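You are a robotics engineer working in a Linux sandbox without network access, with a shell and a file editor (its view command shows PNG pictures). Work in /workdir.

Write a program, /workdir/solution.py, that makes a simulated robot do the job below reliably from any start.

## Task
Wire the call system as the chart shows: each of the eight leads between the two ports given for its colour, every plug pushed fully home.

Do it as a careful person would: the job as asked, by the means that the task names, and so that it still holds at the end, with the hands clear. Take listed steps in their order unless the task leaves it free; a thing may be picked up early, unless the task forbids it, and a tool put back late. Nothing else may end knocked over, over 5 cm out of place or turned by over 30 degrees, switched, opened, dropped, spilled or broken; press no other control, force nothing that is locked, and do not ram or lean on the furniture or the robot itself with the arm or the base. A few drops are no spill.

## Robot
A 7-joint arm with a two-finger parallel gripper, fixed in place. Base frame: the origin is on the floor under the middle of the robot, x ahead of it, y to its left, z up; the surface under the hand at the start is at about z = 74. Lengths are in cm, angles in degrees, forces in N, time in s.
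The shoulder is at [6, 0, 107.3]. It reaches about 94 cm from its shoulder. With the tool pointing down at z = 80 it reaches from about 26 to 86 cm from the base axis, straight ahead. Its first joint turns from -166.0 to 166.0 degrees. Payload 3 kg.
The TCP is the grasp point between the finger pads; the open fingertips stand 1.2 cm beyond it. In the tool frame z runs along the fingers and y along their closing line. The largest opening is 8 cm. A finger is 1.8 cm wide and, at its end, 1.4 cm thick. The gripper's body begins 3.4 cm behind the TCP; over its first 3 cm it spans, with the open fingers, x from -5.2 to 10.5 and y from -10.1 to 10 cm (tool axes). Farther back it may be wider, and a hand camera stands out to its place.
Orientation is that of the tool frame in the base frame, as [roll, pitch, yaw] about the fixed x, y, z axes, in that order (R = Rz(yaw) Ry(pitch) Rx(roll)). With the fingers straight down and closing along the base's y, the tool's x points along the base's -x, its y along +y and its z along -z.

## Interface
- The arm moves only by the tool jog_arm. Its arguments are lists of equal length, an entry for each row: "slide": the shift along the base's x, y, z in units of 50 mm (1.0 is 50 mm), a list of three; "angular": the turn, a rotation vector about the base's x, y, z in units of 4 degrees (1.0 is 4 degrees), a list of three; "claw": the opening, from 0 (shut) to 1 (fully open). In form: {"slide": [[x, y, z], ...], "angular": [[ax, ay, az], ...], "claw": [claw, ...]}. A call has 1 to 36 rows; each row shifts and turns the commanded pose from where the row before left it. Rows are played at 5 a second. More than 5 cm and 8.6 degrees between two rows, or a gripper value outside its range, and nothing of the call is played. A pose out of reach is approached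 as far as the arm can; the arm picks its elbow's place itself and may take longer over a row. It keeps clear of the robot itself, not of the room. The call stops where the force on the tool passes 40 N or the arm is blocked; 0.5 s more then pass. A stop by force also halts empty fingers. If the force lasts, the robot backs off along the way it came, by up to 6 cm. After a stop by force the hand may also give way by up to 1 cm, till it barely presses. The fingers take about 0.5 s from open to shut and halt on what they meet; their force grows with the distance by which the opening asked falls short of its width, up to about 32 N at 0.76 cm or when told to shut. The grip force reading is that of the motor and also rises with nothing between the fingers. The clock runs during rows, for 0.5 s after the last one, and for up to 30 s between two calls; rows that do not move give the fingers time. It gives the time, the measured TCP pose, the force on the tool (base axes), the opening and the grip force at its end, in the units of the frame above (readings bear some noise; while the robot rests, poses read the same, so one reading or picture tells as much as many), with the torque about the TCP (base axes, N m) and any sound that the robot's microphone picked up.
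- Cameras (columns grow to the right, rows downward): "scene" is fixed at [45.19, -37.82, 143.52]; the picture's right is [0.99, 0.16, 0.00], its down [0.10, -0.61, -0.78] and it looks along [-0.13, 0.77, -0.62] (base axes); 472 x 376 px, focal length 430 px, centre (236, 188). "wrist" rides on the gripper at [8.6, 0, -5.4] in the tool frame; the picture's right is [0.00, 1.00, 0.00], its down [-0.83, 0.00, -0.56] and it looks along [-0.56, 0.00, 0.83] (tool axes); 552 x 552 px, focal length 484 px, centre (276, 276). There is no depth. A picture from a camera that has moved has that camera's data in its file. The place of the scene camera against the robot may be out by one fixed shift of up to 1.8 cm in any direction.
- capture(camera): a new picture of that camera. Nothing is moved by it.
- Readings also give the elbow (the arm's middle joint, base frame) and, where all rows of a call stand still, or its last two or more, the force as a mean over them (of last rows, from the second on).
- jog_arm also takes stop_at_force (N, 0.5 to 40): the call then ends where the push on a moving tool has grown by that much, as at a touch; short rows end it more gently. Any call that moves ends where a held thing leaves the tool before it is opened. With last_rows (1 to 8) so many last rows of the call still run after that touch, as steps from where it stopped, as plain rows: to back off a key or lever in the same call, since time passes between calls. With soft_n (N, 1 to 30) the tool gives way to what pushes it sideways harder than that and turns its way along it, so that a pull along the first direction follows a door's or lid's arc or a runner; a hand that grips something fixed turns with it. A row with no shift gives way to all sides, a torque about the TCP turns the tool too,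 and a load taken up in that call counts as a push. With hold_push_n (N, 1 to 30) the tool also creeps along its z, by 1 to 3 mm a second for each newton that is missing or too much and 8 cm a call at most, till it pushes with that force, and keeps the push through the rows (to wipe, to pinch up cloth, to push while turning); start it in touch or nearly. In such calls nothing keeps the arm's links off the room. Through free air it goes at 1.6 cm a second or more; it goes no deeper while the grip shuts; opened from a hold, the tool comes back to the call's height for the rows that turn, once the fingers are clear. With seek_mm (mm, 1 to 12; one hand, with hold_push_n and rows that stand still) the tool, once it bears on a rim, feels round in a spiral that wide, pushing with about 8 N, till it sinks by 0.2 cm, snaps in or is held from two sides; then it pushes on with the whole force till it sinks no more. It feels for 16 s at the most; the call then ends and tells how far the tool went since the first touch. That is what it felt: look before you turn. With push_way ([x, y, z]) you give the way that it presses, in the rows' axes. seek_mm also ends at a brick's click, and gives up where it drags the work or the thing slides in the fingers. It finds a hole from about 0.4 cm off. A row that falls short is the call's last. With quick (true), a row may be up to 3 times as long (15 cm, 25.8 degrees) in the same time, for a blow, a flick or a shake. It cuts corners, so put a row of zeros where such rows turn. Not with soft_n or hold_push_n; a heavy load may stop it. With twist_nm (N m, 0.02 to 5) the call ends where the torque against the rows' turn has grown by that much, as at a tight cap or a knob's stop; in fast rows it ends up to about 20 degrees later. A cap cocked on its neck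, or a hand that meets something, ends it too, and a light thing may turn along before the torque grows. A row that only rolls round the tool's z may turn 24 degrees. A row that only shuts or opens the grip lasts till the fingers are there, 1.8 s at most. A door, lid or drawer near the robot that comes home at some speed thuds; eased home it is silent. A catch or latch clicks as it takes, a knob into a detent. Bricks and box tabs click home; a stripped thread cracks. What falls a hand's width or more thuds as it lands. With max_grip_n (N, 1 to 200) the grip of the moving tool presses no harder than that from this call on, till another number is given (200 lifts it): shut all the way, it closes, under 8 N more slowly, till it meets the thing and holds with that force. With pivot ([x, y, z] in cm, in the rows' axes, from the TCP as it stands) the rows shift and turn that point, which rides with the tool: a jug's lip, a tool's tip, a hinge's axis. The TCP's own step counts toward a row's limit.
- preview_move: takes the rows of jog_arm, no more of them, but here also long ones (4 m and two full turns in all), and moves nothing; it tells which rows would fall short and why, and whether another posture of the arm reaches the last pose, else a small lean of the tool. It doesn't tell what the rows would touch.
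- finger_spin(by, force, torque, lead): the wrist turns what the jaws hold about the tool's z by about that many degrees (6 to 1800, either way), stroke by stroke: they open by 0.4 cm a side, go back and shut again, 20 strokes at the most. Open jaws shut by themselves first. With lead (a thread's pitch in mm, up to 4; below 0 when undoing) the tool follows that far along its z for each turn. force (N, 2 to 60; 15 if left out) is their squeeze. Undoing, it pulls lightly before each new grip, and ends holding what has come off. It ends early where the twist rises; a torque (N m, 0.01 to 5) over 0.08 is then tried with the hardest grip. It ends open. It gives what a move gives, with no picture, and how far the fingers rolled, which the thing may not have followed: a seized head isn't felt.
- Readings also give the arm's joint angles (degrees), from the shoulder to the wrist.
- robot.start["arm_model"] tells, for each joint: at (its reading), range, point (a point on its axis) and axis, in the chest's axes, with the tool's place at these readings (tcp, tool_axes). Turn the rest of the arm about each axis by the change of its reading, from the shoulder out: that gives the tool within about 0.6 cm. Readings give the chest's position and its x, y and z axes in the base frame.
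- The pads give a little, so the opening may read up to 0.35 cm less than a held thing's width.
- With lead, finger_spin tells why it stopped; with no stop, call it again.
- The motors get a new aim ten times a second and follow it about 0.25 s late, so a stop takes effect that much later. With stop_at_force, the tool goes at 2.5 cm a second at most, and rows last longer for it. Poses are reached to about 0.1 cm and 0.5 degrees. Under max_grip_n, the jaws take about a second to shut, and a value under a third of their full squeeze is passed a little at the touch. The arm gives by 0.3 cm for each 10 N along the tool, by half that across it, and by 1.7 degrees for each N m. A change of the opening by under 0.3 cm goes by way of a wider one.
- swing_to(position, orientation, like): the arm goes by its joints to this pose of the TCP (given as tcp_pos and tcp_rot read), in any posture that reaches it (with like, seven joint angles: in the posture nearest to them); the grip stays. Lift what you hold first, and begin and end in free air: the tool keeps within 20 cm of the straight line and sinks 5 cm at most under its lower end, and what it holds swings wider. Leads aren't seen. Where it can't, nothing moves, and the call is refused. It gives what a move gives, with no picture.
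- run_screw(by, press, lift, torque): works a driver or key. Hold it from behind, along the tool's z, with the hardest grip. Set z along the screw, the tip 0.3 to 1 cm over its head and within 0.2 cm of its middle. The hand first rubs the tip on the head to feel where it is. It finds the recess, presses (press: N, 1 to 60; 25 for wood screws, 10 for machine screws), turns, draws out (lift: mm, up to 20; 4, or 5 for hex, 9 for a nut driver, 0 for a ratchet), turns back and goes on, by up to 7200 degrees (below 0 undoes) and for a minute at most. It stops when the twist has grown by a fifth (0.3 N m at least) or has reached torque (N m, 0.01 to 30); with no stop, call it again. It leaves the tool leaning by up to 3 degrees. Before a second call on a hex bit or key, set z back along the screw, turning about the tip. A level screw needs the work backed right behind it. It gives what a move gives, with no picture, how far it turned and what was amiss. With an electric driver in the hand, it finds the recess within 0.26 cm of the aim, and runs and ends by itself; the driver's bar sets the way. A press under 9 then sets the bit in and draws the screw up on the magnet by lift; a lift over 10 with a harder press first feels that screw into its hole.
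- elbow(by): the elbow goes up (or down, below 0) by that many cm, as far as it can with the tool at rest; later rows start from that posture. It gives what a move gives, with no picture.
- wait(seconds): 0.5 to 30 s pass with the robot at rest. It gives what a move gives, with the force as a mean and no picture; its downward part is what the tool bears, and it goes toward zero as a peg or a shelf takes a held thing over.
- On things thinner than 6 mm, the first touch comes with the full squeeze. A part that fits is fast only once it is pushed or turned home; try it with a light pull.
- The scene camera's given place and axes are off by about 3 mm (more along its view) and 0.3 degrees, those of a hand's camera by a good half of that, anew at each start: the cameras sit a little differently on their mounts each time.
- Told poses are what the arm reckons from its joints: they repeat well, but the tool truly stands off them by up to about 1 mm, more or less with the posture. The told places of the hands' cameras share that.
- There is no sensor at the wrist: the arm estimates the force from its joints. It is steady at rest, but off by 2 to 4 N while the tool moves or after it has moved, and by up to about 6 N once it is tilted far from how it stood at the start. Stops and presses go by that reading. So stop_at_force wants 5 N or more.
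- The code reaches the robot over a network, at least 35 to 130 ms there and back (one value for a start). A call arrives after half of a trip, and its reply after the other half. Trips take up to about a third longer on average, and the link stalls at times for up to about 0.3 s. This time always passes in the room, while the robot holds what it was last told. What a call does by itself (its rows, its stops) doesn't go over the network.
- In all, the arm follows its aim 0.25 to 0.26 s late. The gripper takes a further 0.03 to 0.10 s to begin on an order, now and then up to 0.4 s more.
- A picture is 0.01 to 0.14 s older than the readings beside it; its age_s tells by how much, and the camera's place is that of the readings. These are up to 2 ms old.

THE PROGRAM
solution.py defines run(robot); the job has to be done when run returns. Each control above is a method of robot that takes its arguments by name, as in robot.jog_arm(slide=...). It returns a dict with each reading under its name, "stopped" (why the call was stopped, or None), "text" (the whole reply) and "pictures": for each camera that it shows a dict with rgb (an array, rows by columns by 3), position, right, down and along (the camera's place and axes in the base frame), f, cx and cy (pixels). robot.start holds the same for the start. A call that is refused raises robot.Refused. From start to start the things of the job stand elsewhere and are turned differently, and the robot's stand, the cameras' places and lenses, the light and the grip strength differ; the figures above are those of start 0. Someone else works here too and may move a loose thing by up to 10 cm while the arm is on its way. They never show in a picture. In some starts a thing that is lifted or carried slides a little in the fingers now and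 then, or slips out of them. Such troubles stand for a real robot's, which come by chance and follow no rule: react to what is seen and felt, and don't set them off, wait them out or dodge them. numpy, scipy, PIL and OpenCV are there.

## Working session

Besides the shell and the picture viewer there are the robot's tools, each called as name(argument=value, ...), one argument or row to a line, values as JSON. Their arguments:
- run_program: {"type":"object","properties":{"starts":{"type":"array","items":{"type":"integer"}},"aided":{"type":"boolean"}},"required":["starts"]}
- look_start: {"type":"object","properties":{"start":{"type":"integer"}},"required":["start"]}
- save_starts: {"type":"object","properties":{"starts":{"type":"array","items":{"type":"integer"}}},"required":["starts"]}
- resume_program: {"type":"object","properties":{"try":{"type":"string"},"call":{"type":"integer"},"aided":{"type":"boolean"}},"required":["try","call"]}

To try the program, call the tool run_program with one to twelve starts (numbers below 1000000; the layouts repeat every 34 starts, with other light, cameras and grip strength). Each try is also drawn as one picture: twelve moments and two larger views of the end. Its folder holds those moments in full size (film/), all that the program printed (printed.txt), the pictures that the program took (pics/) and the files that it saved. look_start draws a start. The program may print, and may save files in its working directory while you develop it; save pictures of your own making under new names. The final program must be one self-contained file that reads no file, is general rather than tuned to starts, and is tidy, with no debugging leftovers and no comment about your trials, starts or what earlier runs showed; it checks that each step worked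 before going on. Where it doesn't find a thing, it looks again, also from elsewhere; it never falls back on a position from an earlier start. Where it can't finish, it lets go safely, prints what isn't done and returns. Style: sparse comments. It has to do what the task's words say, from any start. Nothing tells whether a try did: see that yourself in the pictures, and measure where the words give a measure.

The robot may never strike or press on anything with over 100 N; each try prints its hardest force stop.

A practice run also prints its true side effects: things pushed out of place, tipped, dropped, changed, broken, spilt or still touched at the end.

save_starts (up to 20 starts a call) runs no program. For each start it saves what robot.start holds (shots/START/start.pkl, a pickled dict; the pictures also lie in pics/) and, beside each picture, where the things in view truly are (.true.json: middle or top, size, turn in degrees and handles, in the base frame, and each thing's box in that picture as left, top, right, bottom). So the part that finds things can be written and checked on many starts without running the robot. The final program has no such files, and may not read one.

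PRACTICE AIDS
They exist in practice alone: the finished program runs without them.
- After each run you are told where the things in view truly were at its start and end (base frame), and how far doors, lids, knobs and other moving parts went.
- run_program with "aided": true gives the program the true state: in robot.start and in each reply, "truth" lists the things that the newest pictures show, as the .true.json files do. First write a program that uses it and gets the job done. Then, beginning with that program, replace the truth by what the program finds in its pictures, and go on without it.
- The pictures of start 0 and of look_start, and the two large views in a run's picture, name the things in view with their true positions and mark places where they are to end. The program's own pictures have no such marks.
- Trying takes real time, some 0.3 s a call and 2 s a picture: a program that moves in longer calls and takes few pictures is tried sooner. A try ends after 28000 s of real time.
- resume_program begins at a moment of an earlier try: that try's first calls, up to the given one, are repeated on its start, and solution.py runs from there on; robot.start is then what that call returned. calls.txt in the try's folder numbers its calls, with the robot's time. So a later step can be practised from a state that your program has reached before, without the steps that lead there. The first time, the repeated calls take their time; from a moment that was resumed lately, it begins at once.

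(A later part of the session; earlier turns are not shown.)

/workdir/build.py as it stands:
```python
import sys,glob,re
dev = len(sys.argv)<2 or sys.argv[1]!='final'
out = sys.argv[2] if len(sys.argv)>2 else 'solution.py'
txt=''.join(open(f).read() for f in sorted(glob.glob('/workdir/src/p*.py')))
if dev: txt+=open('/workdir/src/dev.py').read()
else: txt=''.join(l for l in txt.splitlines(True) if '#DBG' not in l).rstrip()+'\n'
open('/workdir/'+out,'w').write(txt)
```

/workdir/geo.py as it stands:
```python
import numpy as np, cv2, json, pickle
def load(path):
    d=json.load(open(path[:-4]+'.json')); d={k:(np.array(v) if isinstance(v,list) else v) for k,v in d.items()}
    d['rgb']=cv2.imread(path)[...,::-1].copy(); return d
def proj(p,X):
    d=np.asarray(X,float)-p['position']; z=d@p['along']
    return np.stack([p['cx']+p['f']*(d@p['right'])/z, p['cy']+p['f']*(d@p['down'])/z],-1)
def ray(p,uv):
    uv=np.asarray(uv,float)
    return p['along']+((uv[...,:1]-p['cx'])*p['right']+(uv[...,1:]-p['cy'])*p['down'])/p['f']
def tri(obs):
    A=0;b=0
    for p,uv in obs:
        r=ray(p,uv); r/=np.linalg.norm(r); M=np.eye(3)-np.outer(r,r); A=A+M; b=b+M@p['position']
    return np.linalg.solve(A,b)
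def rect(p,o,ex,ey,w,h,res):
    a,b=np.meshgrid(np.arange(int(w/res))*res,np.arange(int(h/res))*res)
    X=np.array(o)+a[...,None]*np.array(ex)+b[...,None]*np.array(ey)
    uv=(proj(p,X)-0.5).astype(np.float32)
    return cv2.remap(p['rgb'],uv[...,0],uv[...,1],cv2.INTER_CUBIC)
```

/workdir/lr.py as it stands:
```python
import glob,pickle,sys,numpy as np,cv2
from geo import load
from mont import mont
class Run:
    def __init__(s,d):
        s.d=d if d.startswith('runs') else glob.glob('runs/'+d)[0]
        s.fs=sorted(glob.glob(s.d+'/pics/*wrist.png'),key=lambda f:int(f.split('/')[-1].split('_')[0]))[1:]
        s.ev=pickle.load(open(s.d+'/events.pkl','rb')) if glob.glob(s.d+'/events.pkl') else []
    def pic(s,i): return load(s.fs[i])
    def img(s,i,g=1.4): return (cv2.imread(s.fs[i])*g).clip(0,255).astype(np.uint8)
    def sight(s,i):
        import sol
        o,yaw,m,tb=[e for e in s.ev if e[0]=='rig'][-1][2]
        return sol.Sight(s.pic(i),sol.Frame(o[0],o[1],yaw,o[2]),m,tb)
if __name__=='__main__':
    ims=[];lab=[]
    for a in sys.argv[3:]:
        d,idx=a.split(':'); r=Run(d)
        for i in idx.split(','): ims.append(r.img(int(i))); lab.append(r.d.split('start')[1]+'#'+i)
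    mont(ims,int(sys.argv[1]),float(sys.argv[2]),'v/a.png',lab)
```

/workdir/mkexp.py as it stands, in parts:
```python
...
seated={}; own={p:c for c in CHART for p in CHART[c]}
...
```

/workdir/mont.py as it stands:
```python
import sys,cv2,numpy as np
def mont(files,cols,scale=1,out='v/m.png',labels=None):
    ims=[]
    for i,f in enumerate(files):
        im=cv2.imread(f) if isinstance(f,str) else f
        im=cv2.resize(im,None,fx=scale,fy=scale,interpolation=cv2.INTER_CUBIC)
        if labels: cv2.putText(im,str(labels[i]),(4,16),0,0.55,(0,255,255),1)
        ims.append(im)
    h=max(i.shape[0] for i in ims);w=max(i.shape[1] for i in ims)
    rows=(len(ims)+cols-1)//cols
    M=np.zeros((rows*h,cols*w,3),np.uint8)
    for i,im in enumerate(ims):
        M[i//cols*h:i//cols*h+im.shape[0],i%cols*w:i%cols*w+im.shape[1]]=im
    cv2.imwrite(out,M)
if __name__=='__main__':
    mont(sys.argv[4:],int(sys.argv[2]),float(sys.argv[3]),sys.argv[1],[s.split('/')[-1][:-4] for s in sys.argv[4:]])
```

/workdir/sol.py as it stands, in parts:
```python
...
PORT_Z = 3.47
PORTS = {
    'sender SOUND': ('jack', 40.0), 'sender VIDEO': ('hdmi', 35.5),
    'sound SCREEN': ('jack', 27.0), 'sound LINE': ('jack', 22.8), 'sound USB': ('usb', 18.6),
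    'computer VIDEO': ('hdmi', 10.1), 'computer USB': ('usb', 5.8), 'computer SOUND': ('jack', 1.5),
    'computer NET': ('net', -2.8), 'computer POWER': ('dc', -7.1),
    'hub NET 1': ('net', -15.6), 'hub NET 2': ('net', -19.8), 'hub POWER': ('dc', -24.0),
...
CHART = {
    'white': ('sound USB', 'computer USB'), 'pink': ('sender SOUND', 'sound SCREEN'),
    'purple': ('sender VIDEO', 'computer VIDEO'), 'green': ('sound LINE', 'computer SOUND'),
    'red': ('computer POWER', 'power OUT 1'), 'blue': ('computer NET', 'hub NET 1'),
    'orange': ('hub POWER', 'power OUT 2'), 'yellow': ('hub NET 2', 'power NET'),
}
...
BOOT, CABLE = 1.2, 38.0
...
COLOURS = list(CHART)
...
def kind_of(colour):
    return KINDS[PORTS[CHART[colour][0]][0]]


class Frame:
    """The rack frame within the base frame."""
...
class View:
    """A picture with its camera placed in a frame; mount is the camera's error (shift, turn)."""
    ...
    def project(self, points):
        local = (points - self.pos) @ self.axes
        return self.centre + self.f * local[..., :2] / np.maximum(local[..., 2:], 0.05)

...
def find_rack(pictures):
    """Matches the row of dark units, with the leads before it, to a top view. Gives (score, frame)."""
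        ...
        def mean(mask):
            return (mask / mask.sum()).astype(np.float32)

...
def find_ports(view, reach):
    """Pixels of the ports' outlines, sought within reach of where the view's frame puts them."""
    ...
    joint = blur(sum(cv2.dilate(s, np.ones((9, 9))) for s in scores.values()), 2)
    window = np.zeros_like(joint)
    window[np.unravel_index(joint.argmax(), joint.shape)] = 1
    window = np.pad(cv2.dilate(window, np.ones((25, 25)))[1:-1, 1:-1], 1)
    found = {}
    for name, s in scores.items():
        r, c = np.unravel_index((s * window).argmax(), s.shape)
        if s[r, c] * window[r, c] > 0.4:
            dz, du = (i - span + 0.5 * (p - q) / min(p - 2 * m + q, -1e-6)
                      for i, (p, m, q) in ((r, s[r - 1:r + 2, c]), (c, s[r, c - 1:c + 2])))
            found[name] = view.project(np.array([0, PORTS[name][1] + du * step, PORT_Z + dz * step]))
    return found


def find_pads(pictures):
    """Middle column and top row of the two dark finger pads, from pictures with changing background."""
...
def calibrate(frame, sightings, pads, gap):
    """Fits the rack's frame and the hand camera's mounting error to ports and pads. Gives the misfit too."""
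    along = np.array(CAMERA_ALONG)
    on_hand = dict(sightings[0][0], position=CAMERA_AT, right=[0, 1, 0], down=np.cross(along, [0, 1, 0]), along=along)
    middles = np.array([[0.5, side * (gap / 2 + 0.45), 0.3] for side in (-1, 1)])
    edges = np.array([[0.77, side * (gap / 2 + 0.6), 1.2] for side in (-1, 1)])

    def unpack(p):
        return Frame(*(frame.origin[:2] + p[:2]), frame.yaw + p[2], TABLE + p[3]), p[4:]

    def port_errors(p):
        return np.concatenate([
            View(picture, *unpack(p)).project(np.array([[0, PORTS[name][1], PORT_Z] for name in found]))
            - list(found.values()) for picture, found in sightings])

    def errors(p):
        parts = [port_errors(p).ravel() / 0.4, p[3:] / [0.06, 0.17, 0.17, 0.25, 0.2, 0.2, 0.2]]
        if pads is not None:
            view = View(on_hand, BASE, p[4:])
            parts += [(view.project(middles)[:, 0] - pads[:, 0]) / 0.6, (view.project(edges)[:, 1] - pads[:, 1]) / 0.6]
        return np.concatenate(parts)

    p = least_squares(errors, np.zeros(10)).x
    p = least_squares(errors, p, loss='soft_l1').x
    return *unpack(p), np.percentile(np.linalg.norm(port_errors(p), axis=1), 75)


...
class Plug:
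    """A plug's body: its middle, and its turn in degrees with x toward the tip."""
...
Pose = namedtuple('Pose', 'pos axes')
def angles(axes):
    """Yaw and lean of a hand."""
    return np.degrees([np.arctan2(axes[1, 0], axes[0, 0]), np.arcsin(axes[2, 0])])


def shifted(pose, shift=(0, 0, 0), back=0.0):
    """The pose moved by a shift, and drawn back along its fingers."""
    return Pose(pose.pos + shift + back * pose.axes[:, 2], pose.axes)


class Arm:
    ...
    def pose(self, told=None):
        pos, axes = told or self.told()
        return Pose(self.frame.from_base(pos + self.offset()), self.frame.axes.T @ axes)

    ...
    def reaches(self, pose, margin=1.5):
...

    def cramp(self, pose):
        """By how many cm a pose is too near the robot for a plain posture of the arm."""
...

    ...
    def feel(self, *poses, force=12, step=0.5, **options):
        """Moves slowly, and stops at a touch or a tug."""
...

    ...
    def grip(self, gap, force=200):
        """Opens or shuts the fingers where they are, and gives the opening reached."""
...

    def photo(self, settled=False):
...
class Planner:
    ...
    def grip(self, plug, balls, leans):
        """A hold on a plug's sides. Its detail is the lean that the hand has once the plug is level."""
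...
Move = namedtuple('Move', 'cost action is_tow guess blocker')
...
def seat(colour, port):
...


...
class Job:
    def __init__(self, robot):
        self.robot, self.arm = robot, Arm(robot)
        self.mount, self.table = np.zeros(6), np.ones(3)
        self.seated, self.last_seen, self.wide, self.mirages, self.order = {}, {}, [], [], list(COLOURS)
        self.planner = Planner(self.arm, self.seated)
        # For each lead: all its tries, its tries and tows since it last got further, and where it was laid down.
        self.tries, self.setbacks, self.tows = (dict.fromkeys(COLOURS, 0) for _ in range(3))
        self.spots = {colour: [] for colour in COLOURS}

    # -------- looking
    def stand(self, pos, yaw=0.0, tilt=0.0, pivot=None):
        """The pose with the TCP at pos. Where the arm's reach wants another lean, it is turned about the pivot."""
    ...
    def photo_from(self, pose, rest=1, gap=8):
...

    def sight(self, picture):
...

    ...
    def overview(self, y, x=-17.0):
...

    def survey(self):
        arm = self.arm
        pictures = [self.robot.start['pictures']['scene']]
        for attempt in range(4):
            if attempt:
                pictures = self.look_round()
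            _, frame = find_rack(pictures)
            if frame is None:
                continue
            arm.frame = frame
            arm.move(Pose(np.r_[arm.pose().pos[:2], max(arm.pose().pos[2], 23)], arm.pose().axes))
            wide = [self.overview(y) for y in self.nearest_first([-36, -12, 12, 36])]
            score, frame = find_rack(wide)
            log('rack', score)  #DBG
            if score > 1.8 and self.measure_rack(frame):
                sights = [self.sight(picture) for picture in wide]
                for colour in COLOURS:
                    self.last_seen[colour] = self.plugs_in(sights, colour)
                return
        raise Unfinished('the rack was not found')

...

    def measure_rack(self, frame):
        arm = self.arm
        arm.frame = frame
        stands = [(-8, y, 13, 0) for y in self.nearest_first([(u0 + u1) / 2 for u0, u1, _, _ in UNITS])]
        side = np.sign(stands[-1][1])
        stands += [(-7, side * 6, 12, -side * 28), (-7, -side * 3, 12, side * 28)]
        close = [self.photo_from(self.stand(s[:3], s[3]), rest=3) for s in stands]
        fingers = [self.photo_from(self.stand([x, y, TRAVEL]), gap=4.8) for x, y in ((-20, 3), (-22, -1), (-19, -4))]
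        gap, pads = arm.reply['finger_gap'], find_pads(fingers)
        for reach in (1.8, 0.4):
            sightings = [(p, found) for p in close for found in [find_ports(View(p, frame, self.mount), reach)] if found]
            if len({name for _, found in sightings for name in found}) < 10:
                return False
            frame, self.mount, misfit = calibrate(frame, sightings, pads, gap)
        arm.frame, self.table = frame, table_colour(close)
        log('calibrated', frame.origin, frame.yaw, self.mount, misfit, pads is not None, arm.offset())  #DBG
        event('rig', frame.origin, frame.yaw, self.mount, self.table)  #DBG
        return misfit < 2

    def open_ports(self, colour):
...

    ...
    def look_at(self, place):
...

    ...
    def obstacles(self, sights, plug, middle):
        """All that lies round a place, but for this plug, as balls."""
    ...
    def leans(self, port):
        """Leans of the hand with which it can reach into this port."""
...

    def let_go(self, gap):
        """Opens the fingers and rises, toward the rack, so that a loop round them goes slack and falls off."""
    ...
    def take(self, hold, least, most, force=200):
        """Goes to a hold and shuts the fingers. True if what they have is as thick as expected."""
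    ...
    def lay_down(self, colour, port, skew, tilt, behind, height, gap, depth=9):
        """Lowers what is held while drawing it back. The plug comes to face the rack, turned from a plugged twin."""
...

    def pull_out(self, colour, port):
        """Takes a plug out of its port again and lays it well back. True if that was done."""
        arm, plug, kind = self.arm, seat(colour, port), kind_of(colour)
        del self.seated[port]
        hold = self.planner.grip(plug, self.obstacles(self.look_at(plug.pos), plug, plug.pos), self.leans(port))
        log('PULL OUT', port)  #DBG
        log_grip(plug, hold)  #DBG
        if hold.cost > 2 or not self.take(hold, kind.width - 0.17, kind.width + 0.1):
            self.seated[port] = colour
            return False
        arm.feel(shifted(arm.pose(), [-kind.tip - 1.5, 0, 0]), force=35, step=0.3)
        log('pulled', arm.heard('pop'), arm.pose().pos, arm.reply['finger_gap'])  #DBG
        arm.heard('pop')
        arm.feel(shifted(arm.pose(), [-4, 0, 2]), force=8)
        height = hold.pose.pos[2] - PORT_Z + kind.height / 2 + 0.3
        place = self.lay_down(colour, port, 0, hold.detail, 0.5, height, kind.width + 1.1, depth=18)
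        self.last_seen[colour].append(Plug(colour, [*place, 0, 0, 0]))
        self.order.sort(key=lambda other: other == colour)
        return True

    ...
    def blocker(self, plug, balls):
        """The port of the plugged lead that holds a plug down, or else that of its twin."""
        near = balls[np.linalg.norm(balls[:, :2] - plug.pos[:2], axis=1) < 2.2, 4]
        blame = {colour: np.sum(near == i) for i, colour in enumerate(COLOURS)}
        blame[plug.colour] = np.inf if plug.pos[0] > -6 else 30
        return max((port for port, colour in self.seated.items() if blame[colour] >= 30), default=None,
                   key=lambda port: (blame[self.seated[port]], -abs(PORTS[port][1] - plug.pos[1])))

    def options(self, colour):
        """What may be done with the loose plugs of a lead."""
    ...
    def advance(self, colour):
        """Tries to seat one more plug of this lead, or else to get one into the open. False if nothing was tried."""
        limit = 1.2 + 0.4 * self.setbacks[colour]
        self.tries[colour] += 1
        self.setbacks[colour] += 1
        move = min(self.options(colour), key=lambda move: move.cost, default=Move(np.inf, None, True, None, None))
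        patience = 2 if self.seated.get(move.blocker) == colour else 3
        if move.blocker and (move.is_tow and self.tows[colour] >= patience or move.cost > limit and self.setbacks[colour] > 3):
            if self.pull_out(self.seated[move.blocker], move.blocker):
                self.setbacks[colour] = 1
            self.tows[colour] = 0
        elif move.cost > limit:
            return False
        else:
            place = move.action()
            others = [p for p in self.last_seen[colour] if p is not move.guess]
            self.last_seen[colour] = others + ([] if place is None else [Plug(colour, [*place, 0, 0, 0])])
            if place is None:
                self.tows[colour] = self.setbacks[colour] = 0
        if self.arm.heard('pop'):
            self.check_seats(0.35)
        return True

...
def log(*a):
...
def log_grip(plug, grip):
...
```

View /workdir/v/a.png

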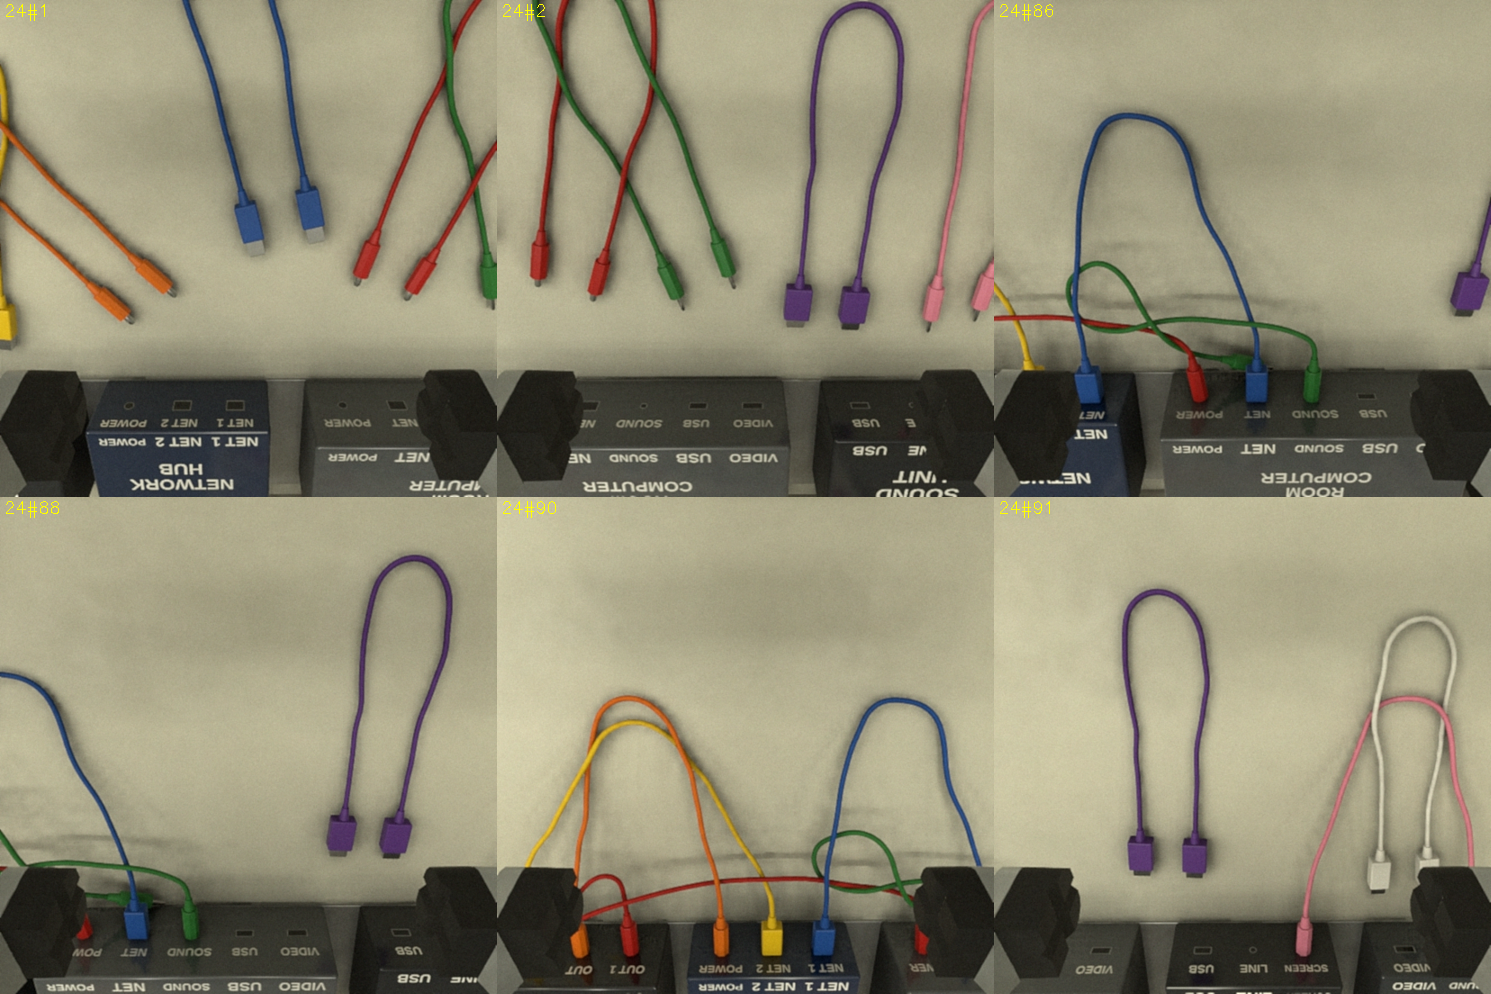

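```bash
cd /workdir; python3 build.py dev sol.py; cat > t20.py <<'EOF'
import sys,numpy as np
from lr import Run
from sol import *
r=Run(sys.argv[1]); P=[r.pic(i) for i in range(14)]
score,frame=find_rack(P[:4]); print(score,frame.origin,frame.yaw)
mount=np.zeros(6); pads=find_pads(P[11:14]); print('pads',pads)
for reach in (1.8,0.4):
    S=[(p,f) for p in P[4:11] for f in [find_ports(View(p,frame,mount),reach)] if f]
    print(reach,[sorted(f) for _,f in S],len({n for _,f in S for n in f}))
    frame,mount,mis=calibrate(frame,S,pads,4.8); print(frame.origin,frame.yaw,mount.round(2),mis)
EOF
python3 t20.py 030_start19
```

```text
3.2117443 [63. 10. 74.] 0.0
pads [[126.453482   402.19005585]
 [415.66167665 402.40959167]]
1.8 [['power NET', 'power OUT 1', 'power OUT 2'], ['hub NET 2', 'hub POWER'], ['computer NET', 'computer SOUND', 'computer USB'], ['sound LINE', 'sound SCREEN'], ['sender SOUND', 'sender VIDEO'], ['computer NET', 'computer SOUND', 'computer USB', 'computer VIDEO'], ['computer NET', 'computer SOUND', 'computer USB']] 13
[64.88583664 15.04914059 82.34360562] -0.0990613830286185 [ 15.98   7.46  13.12 -36.51 -53.98  37.82] 32.14131573802075
0.4 [] 0Traceback (most recent call last):
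  File "/workdir/t20.py", line 10, in <module>
    frame,mount,mis=calibrate(frame,S,pads,4.8); print(frame.origin,frame.yaw,mount.round(2),mis)
                    ~~~~~~~~~^^^^^^^^^^^^^^^^^^
  File "/workdir/sol.py", line 212, in calibrate
    on_hand = dict(sightings[0][0], position=CAMERA_AT, right=[0, 1, 0], down=np.cross(along, [0, 1, 0]), along=along)
                   ~~~~~~~~~^^^
IndexError: list index out of range
```

```bash
cd /workdir; cat > t20.py <<'EOF'
import sys,glob,numpy as np
from lr import Run
from sol import *
for d in sys.argv[1:]:
  for dd in sorted(glob.glob('runs/'+d)):
    r=Run(dd); P=[r.pic(i) for i in range(14)]
    score,frame=find_rack(P[:4]); print(dd,'%.2f'%score,frame.origin,frame.yaw,end=' ')
    mount=np.zeros(6); pads=find_pads(P[11:14]); print('pads',None if pads is None else pads.round().ravel())
    out=[]
    for p in P[4:11]:
        v=View(p,frame,mount); f=find_ports(v,1.8)
        e=np.array([f[n]-v.project(np.array([0,PORTS[n][1],PORT_Z])) for n in f]).reshape(-1,2)
        out.append('%d:%s'%(len(f),e.mean(0).round() if len(f) else ''))
    print('    ',' '.join(out))
EOF
python3 t20.py '030_start*' '028_start*'
```

```text
runs/030_start15 3.51 [52. 52. 74.] 45.0 pads [120. 404. 419. 403.]
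     3:[10.  5.] 3:[11.  5.] 3:[11.  4.] 3:[11.  4.] 2:[11.  4.] 4:[16. -1.] 4:[5. 8.]
runs/030_start16 3.32 [59.  1. 74.] 0.0 pads [127. 404. 425. 404.]
     3:[-13.  -1.] 3:[-12.  -0.] 3:[-11.  -1.] 3:[-11.  -1.] 2:[-11.  -2.] 4:[-10.   3.] 4:[-13.  -5.]
runs/030_start17 3.27 [52. 53. 74.] 45.0 pads [127. 406. 420. 406.]
     3:[-3. -5.] 3:[-3. -5.] 3:[-3. -5.] 3:[-3. -4.] 2:[-4. -5.] 4:[-5. -4.] 4:[-1. -6.]
runs/030_start18 3.39 [49. 49. 74.] 45.0 pads [126. 418. 419. 417.]
     3:[10. -1.] 3:[10. -0.] 3:[ 9. -1.] 3:[10. -0.] 2:[11.  0.] 4:[ 8. -4.] 4:[11.  4.]
runs/030_start19 3.21 [63. 10. 74.] 0.0 pads [126. 402. 416. 402.]
     3:[ 9. 11.] 2:[11. 10.] 3:[ 8. 11.] 2:[ 6. 10.] 2:[ 8. 10.] 4:[-166.   68.] 3:[-3. 12.]
runs/030_start20 3.08 [48. 49. 74.] 45.0 pads [128. 412. 430. 411.]
     3:[-5.  6.] 3:[-5.  6.] 3:[-5.  6.] 3:[-5.  6.] 2:[-5.  6.] 4:[-0.  7.] 4:[-9.  3.]
runs/030_start21 3.15 [69. 15. 74.] 0.0 pads [126. 421. 434. 420.]
     3:[14.  5.] 3:[14.  5.] 3:[14.  5.] 3:[14.  4.] 2:[14.  5.] 4:[15.  1.] 4:[11.  9.]
runs/030_start22 3.04 [59.  1. 74.] 0.0 pads [138. 408. 434. 408.]
     3:[-10.   3.] 3:[-9.  3.] 3:[-9.  4.] 3:[-9.  4.] 2:[-8.  4.] 4:[-6.  8.] 4:[-10.  -2.]
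runs/030_start23 3.00 [64. 15. 74.] 0.0 pads [128. 413. 418. 413.]
     2:[13. -1.] 3:[13. -0.] 3:[13.  1.] 3:[13.  0.] 3:[13.  0.] 3:[13.  4.] 4:[12. -5.]
runs/030_start24 3.22 [58. 10. 74.] 0.0 pads [130. 411. 429. 410.]
     2:[12. 13.] 3:[12. 14.] 3:[12. 14.] 3:[12. 14.] 3:[12. 14.] 3:[-1. 14.] 3:[22.  9.]
runs/030_start25 3.28 [69. 16. 74.] 0.0 pads [129. 413. 439. 414.]
     2:[-3.  1.] 3:[-3.  1.] 3:[-4.  2.] 3:[-4.  2.] 3:[-5.  1.] 4:[-3. -1.] 4:[-3.  4.]
runs/030_start26 3.33 [45. 45. 74.] 45.0 pads [117. 405. 424. 404.]
     3:[7. 2.] 3:[7. 1.] 3:[7. 1.] 3:[7. 1.] 2:[6. 2.] 4:[11. -2.] 4:[2. 3.]
runs/028_start1 3.25 [59. 11. 74.] 0.0 pads [129. 413. 435. 412.]
     3:[-5. -1.] 3:[-5. -1.] 3:[-5. -1.] 3:[-5. -1.] 2:[-4. -1.] 4:[-4.  2.] 4:[-5. -4.]
runs/028_start10 3.37 [41. 49. 74.] 45.0 pads [131. 408. 426. 407.]
     3:[-4.  5.] 3:[-4.  5.] 3:[-4.  5.] 3:[-4.  5.] 2:[-4.  5.] 4:[1. 6.] 4:[-8.  2.]
runs/028_start11 3.23 [ 53. -37.  74.] -45.0 pads [141. 412. 437. 412.]
     2:[-15.   3.] 3:[-16.   3.] 3:[-15.   3.] 3:[-15.   4.] 3:[-15.   4.] 4:[-17.  -3.] 4:[-10.  10.]
runs/028_start12 3.33 [45. 45. 74.] 45.0 pads [119. 409. 413. 409.]
     3:[9. 4.] 3:[8. 5.] 3:[9. 5.] 3:[9. 5.] 2:[9. 5.] 4:[12.  1.] 4:[4. 9.]
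runs/028_start13 3.39 [42. 49. 74.] 45.0 pads [132. 410. 426. 410.]
     3:[14. -3.] 3:[14. -3.] 3:[14. -3.] 3:[14. -3.] 2:[15. -3.] 4:[12. -7.] 4:[16.  1.]
runs/028_start2 3.12 [64. 11. 74.] 0.0 pads [134. 412. 442. 411.]
     2:[-3.  1.] 3:[-3.  1.] 3:[-3.  2.] 3:[-4.  3.] 3:[-4.  3.] 3:[-4. -1.] 4:[-1.  5.]
runs/028_start3 3.32 [41. 49. 74.] 45.0 pads [128. 415. 431. 414.]
     2:[1. 7.] 3:[0. 7.] 3:[1. 7.] 3:[1. 7.] 3:[1. 7.] 3:[-4.  6.] 4:[4. 6.]
runs/028_start4 3.06 [48. 42. 74.] 45.0 pads [131. 413. 426. 413.]
     3:[-8.  7.] 3:[-8.  7.] 3:[-8.  7.] 3:[-7.  8.] 2:[-7.  8.] 4:[-4. 10.] 4:[-11.   3.]
runs/028_start5 3.24 [48. 42. 74.] 45.0 pads [127. 399. 417. 399.]
     3:[-7. -1.] 3:[-7. -0.] 3:[-7.  0.] 3:[-7.  0.] 2:[-7.  0.] 4:[-3.  1.] 4:[-11.  -2.]
runs/028_start7 3.20 [45. 45. 74.] 45.0 pads [111. 421. 418. 420.]
     2:[3. 8.] 3:[3. 8.] 3:[3. 8.] 3:[4. 8.] 3:[4. 9.] 3:[-1. 11.] 4:[6. 5.]
runs/028_start8 3.34 [45. 53. 74.] 45.0 pads [125. 417. 434. 417.]
     3:[ 1. -2.] 3:[ 0. -2.] 3:[ 1. -3.] 3:[ 1. -4.] 2:[ 0. -4.] 4:[-2. -2.] 4:[ 3. -2.]
runs/028_start9 3.17 [41. 49. 74.] 45.0 pads [126. 409. 426. 409.]
     2:[-7.  4.] 3:[-6.  3.] 3:[-6.  2.] 3:[-6.  3.] 3:[-6.  1.] 4:[-8. -1.] 4:[-2.  5.]
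```

```bash
cd /workdir; python3 - <<'EOF'
p='src/p1_rack.py'; s=open(p).read()
def rep(a,b):
    global s
    assert s.count(a)==1,(s.count(a),a)
    s=s.replace(a,b)
rep("dz, du = (i - span + 0.5 * (p - q) / min(p - 2 * m + q, -1e-6)\n","dz, du = (i - span + 0.5 * np.clip((p - q) / min(p - 2 * m + q, -1e-6), -1, 1)\n")
rep("p = least_squares(errors, np.zeros(10)).x","p = least_squares(errors, np.zeros(10), loss='cauchy', f_scale=20).x")
open(p,'w').write(s)
p='src/p4_job.py'; s=open(p).read()
rep("self.measure_rack(frame):","self.measure_rack(frame, attempt):")
rep("def measure_rack(self, frame):","def measure_rack(self, frame, attempt):")
rep("close = [self.photo_from(self.stand(s[:3], s[3]), rest=3) for s in stands]","close = [self.photo_from(self.stand([x, y + 0.7 * attempt, z - attempt], yaw), rest=3) for x, y, z, yaw in stands]")
open(p,'w').write(s)
EOF
python3 build.py dev sol.py; cat > t21.py <<'EOF'
import sys,glob,numpy as np
from lr import Run
from sol import *
for d in sys.argv[1:]:
  for dd in sorted(glob.glob('runs/'+d)):
    r=Run(dd); P=[r.pic(i) for i in range(14)]
    score,frame=find_rack(P[:4]); mount=np.zeros(6); pads=find_pads(P[11:14])
    for reach in (1.8,0.4):
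        S=[(p,f) for p in P[4:11] for f in [find_ports(View(p,frame,mount),reach)] if f]
        frame,mount,mis=calibrate(frame,S,pads,4.8)
    old=[e for e in r.ev if e[0]=='rig']
    print(dd,len({n for _,f in S for n in f}),frame.origin.round(2),'%.2f'%frame.yaw,mount.round(2),'%.2f'%mis, (frame.origin-old[0][2][0]).round(2) if old else '')
EOF
python3 t21.py '030_start*'
cat > exp_lift.py <<'EOF'
def experiment(job):
    arm = job.arm; colour, port = 'green', 'computer SOUND'
    job.last_seen[colour] = [Plug(colour, [-3, 0, 0, 0, 0, 0])]
    job.wide = [job.sight(job.overview(y)) for y in (-5, 15)]
    plug, kind = seat(colour, port), kind_of(colour)
    del job.seated[port]
    hold = job.planner.grip(plug, job.obstacles(job.look_at(plug.pos), plug, plug.pos), job.leans(port))
    log_grip(plug, hold)
    job.take(hold, kind.width - 0.17, kind.width + 0.1)
    arm.feel(shifted(arm.pose(), [-kind.tip - 1.5, 0, 0]), force=35, step=0.3)
    arm.feel(shifted(arm.pose(), [-4, 0, 2]), force=8)
    for z in (15, 25, 32, 38, 44):
        ok = arm.feel(Pose(np.array([-9 - z / 8, 3, z]), arm.pose().axes), force=7)
        log('up', ok, arm.pose().pos, arm.reply['contact_force']); job.robot.capture(camera='scene'); arm.photo()
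    arm.feel(Pose(np.array([-16, 16, 44]), arm.pose().axes), force=7); job.robot.capture(camera='scene')
    for z, y in ((30, 14), (20, 10), (10, 6), (2.2, 2)):
        ok = arm.feel(Pose(np.array([-16, y, z]), arm.pose().axes), force=7)
        log('down', ok, arm.pose().pos, arm.reply['contact_force']); job.robot.capture(camera='scene'); arm.photo()
    job.let_go(2.2)
    job.overview(5, -22); job.robot.capture(camera='scene')
EOF
grep -n "SEATED" runs/030_start24/log.txt | tail -6; python3 mkexp.py 030_start24 900 exp_lift.py
```

```text
runs/030_start15 16 [51.93 52.8  74.01] 45.04 [ 0.09  0.17  0.04 -0.    0.08 -0.09] 0.37 [-0.   -0.    0.01]
runs/030_start16 16 [59.17  0.47 73.99] 0.04 [-0.02  0.14  0.   -0.02  0.04 -0.02] 0.78 [0. 0. 0.]
runs/030_start17 16 [51.97 52.8  73.97] 44.99 [ 0.05  0.07 -0.14  0.06 -0.07  0.05] 0.39 [ 0.    0.   -0.01]
runs/030_start18 16 [48.55 49.26 73.95] 44.97 [ 0.05 -0.17 -0.11 -0.1   0.07  0.14] 0.42 [-0. -0.  0.]
runs/030_start19 16 [63.95 10.51 73.98] 0.03 [ 0.06  0.13 -0.29  0.11  0.13 -0.07] 0.52 
runs/030_start20 16 [48.52 49.09 73.96] 45.00 [-0.05  0.04  0.13  0.03 -0.05  0.07] 0.44 [ 0.    0.   -0.01]
runs/030_start21 16 [69.12 15.55 73.98] 0.01 [-0.09 -0.11  0.31 -0.06  0.08  0.01] 0.49 [-0.    0.    0.01]
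runs/030_start22 16 [59.22  0.38 74.06] -0.08 [-0.19  0.08 -0.02  0.1  -0.11 -0.13] 0.58 [-0.    0.    0.01]
runs/030_start23 15 [63.97 15.65 73.94] 0.04 [ 0.05 -0.09 -0.26  0.09 -0.   -0.06] 0.43 [ 0.   -0.   -0.01]
runs/030_start24 15 [58.98 10.47 73.95] 0.05 [-0.06  0.02  0.04 -0.   -0.03  0.08] 0.38 [ 0.  0. -0.]
runs/030_start25 15 [69.   15.64 74.05] 0.03 [-0.15  0.05  0.39 -0.1  -0.13 -0.16] 0.67 [-0.  0. -0.]
runs/030_start26 16 [45.04 45.55 73.93] 45.02 [ 0.1   0.2   0.28 -0.1  -0.11 -0.06] 0.29 [ 0.    0.   -0.01]
83:571 #77 SEATED sound SCREEN 10
92:627 #85 SEATED computer SOUND 11
101:719 #101 SEATED computer USB 12
108:774 #106 SEATED sound USB 13
115:819 #111 SEATED computer VIDEO 14
122:870 #116 SEATED sender VIDEO 15
['427', '896.9', 's', 'capture'] 15
```

resume_program(
  try="030_start24",
  call=427,
)

```text
start 24: the program ran to its end; ended at 980 s after 52 calls; force stops 0; side effects: none; picture: runs/031_start24/film.png
truly, at the start (base frame, cm): white lead middle [42.0, 42.3, 74.3]; white plug middle [52.9, 48.0, 74.6], turned -69.0 degrees; white plug middle [53.6, 43.9, 74.6], turned -73.0 degrees; pink lead middle [39.0, 36.8, 74.3]; pink plug middle [50.5, 38.5, 74.6], turned -94.0 degrees; pink plug middle [51.5, 34.7, 74.6], turned -90.0 degrees; purple lead middle [39.6, 27.0, 74.3]; purple plug middle [51.5, 28.5, 74.6], turned -93.0 degrees; purple plug middle [51.3, 24.1, 74.6], turned -93.0 degrees; green lead middle [37.3, 12.4, 74.4]; green plug middle [47.6, 18.5, 74.6], turned -73.0 degrees; green plug middle [49.6, 14.4, 74.6], turned -72.0 degrees; red lead middle [37.0, 10.4, 74.4]; red plug middle [49.0, 9.0, 74.6], turned -111.0 degrees; red plug middle [47.6, 4.8, 74.6], turned -104.0 degrees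; blue lead middle [32.6, -4.6, 74.3]
truly, at the end (base frame, cm): white lead middle [46.4, 23.6, 75.3]; white plug middle [57.6, 29.1, 77.5], turned -90.0 degrees; white plug middle [57.6, 16.4, 77.5], turned -90.0 degrees; pink lead middle [46.3, 43.9, 75.7]; pink plug middle [57.9, 50.5, 77.5], turned -90.0 degrees; pink plug middle [57.9, 37.5, 77.5], turned -90.0 degrees; purple lead middle [47.9, 33.3, 75.9]; purple plug middle [57.6, 46.0, 77.5], turned -90.0 degrees; purple plug middle [57.6, 20.6, 77.5], turned -90.0 degrees; green lead middle [45.3, 20.7, 75.2]; green plug middle [44.5, 9.2, 74.6], turned -86.0 degrees; green plug middle [41.6, 20.1, 74.9], turned -147.0 degrees; red lead middle [49.1, -8.7, 77.2]; red plug middle [57.5, 3.4, 77.6], turned -90.0 degrees; red plug middle [57.6, -20.9, 77.4], turned -93.0 degrees; blue lead middle [46.3, 0.5, 75.9]
```

```bash
cd /workdir; grep -v "^0 " runs/031_start24/log.txt | cut -c1-170; ls runs/031_start24/pics | grep png | tr '\n' ' '; cat mont.py
```

```text
907 #4 grip 0.00 rel [-0.46 0.00 1.01] skew 0.00 gap 2.11 lean 6 entry [0.00 0.00]
916 #4 take 1.09 [0.05 -0.04 0.04] (1.80 -0.50 0.70)
918 #4   !move [-4.71 1.50 4.51] pop (3.20 0.00 0.10) None
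925 #4 up True [-10.83 2.99 14.94] (1.70 2.00 -0.50)
930 #5 up True [-12.04 2.88 24.96] (2.30 0.40 -1.30)
933 #6 up True [-12.95 2.88 32.07] (1.70 0.30 -2.50)
937 #7 up True [-13.69 2.96 38.05] (2.70 -0.60 -3.90)
940 #8 up True [-14.49 2.92 44.06] (1.60 -0.50 -4.20)
952 #9 down True [-16.18 13.87 30.08] (0.90 2.00 0.80)
957 #10 down True [-16.12 9.90 20.17] (1.80 -0.20 0.40)
963 #11 down True [-16.10 5.92 10.33] (1.00 -0.50 0.80)
967 #12 down True [-16.18 1.98 2.62] (0.30 0.90 1.70)
478_wrist.png 480_wrist.png 482_wrist.png 484_wrist.png 486_wrist.png 488_wrist.png 498_scene.png 499_wrist.png 501_scene.png 502_wrist.png 504_scene.png 505_wrist.png 507_scene.png 508_wrist.png 510_scene.png 511_wrist.png 513_scene.png 515_scene.png 516_wrist.png 518_scene.png 519_wrist.png 521_scene.png 522_wrist.png 524_scene.png 525_wrist.png 530_wrist.png 531_scene.png import sys,cv2,numpy as np
def mont(files,cols,scale=1,out='v/m.png',labels=None):
    ims=[]
    for i,f in enumerate(files):
        im=cv2.imread(f) if isinstance(f,str) else f
        im=cv2.resize(im,None,fx=scale,fy=scale,interpolation=cv2.INTER_CUBIC)
        if labels: cv2.putText(im,str(labels[i]),(4,16),0,0.55,(0,255,255),1)
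        ims.append(im)
    h=max(i.shape[0] for i in ims);w=max(i.shape[1] for i in ims)
    rows=(len(ims)+cols-1)//cols
    M=np.zeros((rows*h,cols*w,3),np.uint8)
    for i,im in enumerate(ims):
        M[i//cols*h:i//cols*h+im.shape[0],i%cols*w:i%cols*w+im.shape[1]]=im
    cv2.imwrite(out,M)
if __name__=='__main__':
    mont(sys.argv[4:],int(sys.argv[2]),float(sys.argv[3]),sys.argv[1],[s.split('/')[-1][:-4] for s in sys.argv[4:]])
```

```bash
cd /workdir; P=runs/031_start24/pics; python3 mont.py v/a.png 4 0.8 $P/498_scene.png $P/501_scene.png $P/504_scene.png $P/507_scene.png $P/510_scene.png $P/513_scene.png $P/515_scene.png $P/518_scene.png $P/521_scene.png $P/524_scene.png $P/531_scene.png $P/530_wrist.png
```

```text
(no output)
```

View /workdir/v/a.png

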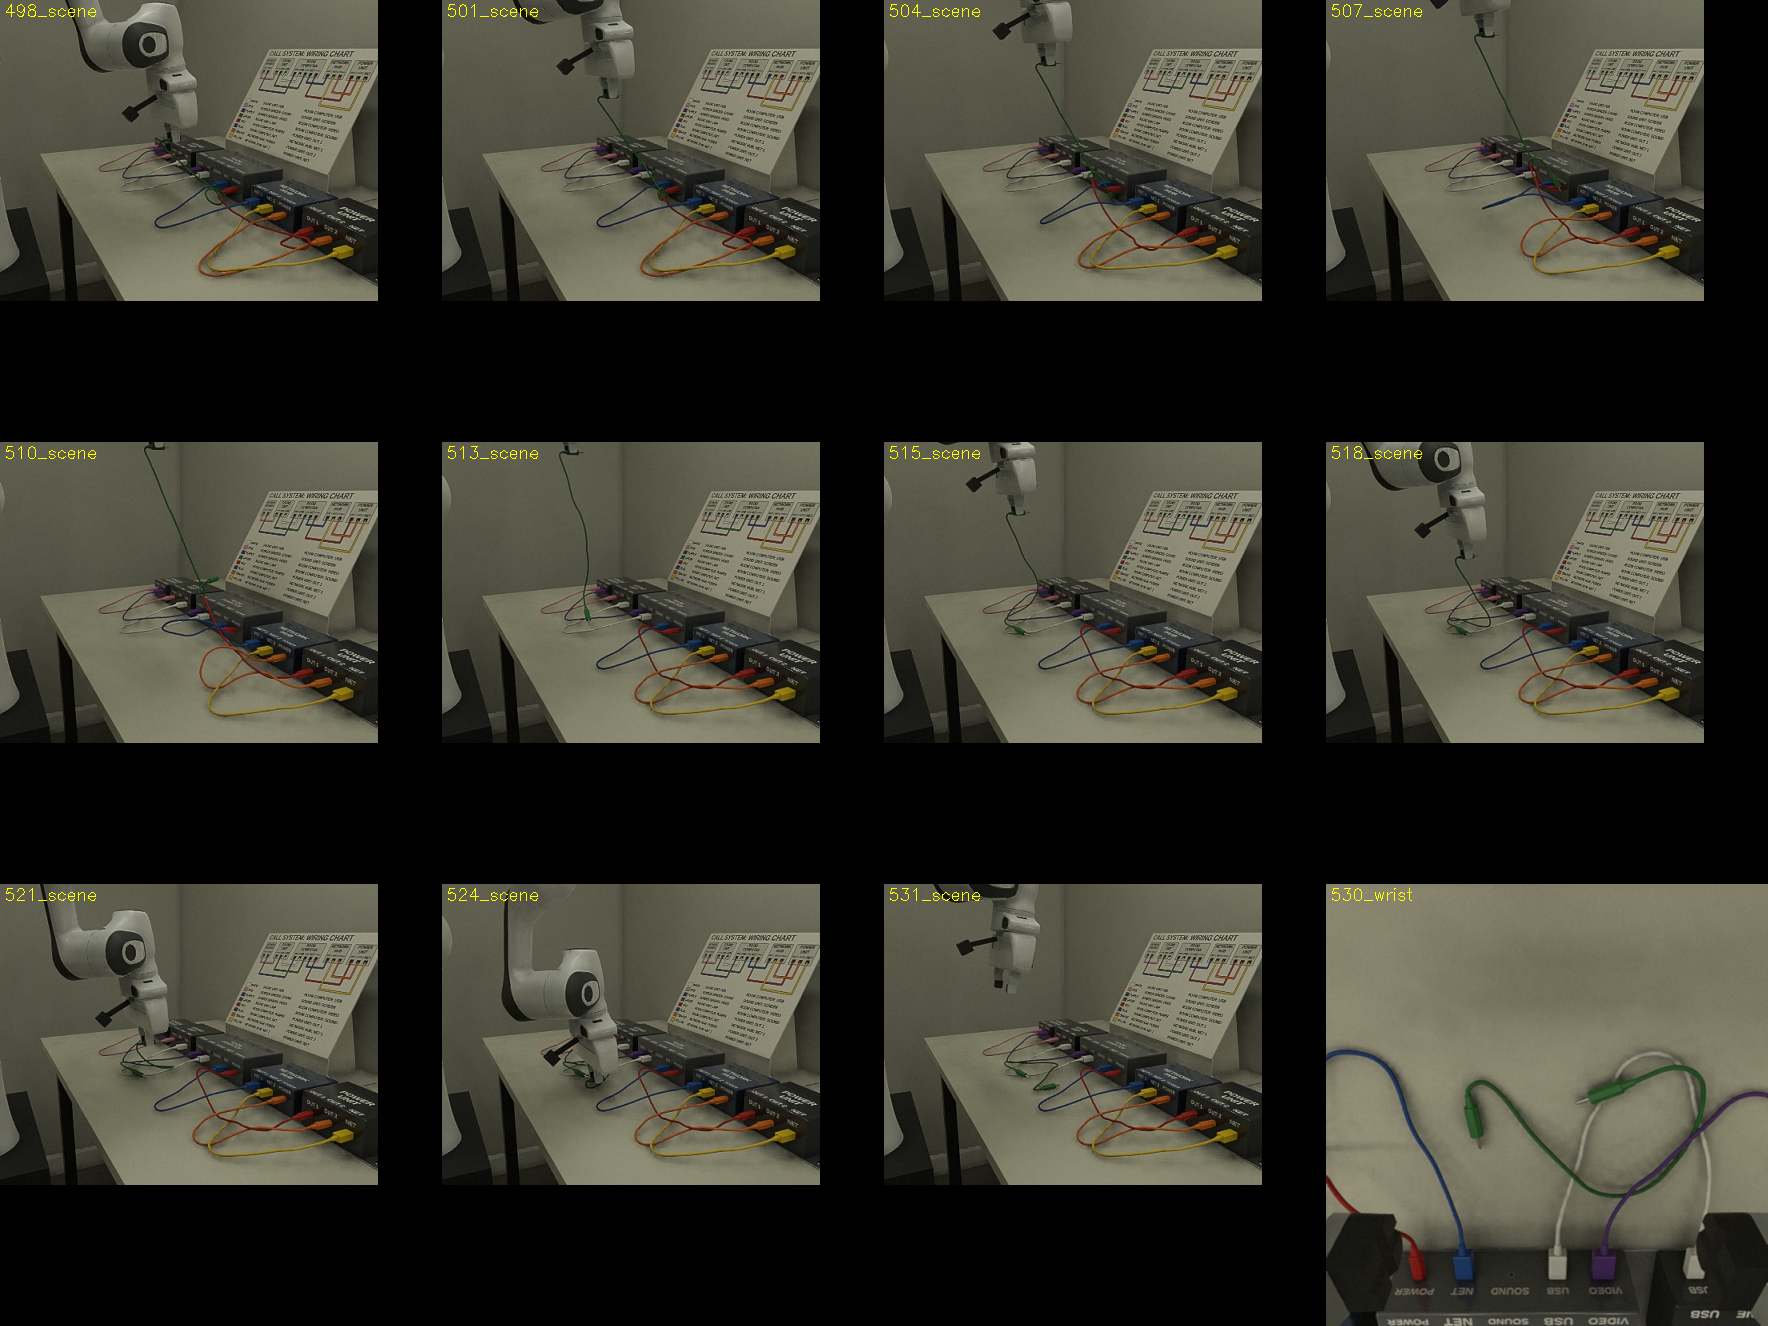

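```bash
cd /workdir; python3 - <<'EOF'
p='src/p4_job.py'; s=open(p).read()
def rep(a,b):
    global s
    assert s.count(a)==1,(s.count(a),a)
    s=s.replace(a,b)
def between(a,b): return s[s.index(a):s.index(b)]
rep('''    def pull_out(self, colour, port):''','''    def lift_out(self, colour, port, lean):
        """Lifts a whole lead out from among the others by the held plug, and lowers it on top of them in a loop."""
        middle = np.mean([PORTS[name][1] for name in CHART[colour]])
        side = np.sign(middle - PORTS[port][1])
        way = [(-12, 0, 30), (-14, 7, CABLE + 13), (-14, 7, CABLE + 1), (-23, 4, 27), (-24, -2, 14)]
        self.arm.feel(*(self.stand([x, middle + side * y, z], 0, lean) for x, y, z in way), force=9)
        log('LIFTED', self.arm.pose().pos)  #DBG
        self.lifted.add(colour)
        self.last_seen[colour] = []

    def pull_out(self, colour, port):''')
rep('''        height = hold.pose.pos[2] - PORT_Z + kind.height / 2 + 0.3
        place = self.lay_down(colour, port, 0, hold.detail, 0.5, height, kind.width + 1.1, depth=18)
''','''        if len(self.open_ports(colour)) == 2:
            self.lift_out(colour, port, hold.detail)
        height = hold.pose.pos[2] - PORT_Z + kind.height / 2 + 0.3
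        place = self.lay_down(colour, port, 0, hold.detail, 0.5, height, kind.width + 1.1, depth=18)
''')
rep('''        """The port of the plugged lead that holds a plug down, or else that of its twin."""''','''        """The port to free for a hemmed-in plug: its twin's at first, later that of the lead which holds it down."""''')
rep("blame[plug.colour] = np.inf if plug.pos[0] > -6 else 30","blame[plug.colour] = 30 if plug.colour in self.lifted and plug.pos[0] < -6 else np.inf")
rep('''        move = min(self.options(colour), key=lambda move: move.cost, default=Move(np.inf, None, True, None, None))
        patience = 2 if self.seated.get(move.blocker) == colour else 3
        if move.blocker and (move.is_tow and self.tows[colour] >= patience or move.cost > limit and self.setbacks[colour] > 3):
''','''        twin = next((port for port in CHART[colour] if port in self.seated), None)
        move = min(self.options(colour), key=lambda move: move.cost, default=Move(np.inf, None, True, None, twin))
        towed_enough = move.is_tow and self.tows[colour] >= (2 if move.blocker == twin else 3)
        if move.blocker and (towed_enough or move.cost > limit and self.setbacks[colour] > 2):
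''')
rep("        self.spots = {colour: [] for colour in COLOURS}\n","        self.spots, self.lifted = {colour: [] for colour in COLOURS}, set()\n")
open(p,'w').write(s)
EOF
python3 build.py dev sol.py; cat > t22.py <<'EOF'
import glob,pickle,numpy as np
from sol import *
seen=set()
for f in sorted(glob.glob('runs/0[23][048]_*/events.pkl')):
    n=f.split('start')[1].split('/')[0]
    rig=[e for e in pickle.load(open(f,'rb')) if e[0]=='rig']
    if not rig: continue
    o,yaw,m,tb=rig[-1][2]; key=(round(o[0]),round(o[1]),round(yaw))
    if key in seen: continue
    seen.add(key)
    class R: start=pickle.load(open('shots/%s/start.pkl'%n,'rb'))
    j=Job(R); j.arm.frame=Frame(o[0],o[1],yaw,o[2]); bad=[];leans=[]
    for c in COLOURS:
        for port in CHART[c]:
            middle=np.mean([PORTS[x][1] for x in CHART[c]]); side=np.sign(middle-PORTS[port][1])
            for x,y,z in [(-12,0,30),(-14,7,51),(-14,7,39),(-23,4,27),(-24,-2,14)]:
                p=j.stand([x,middle+side*y,z],0,6); leans.append(angles(p.axes)[1])
                if not j.arm.reaches(p) or j.arm.cramp(p)>0.5: bad.append((c,z,round(j.arm.cramp(p),1)))
    print(n,key,round(min(leans)),round(max(leans)),bad)
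EOF
python3 t22.py
```

```text
12 (45, 46, 45) 6 6 []
0 (48, 49, 45) 6 6 []
14 (52, 53, 45) 6 12 []
27 (49, 49, 45) 6 6 []
4 (49, 42, 45) 6 6 []
6 (41, 49, 45) 6 6 []
1 (59, 11, 0) -8 6 []
10 (42, 49, 45) 6 6 []
11 (53, -38, -45) 6 6 []
2 (64, 11, 0) 6 6 []
5 (48, 42, 45) 6 6 []
8 (45, 53, 45) 6 12 []
16 (59, 0, 0) -6 6 []
21 (69, 16, 0) 6 22 []
23 (64, 16, 0) 6 14 []
24 (59, 10, 0) -8 6 []
```

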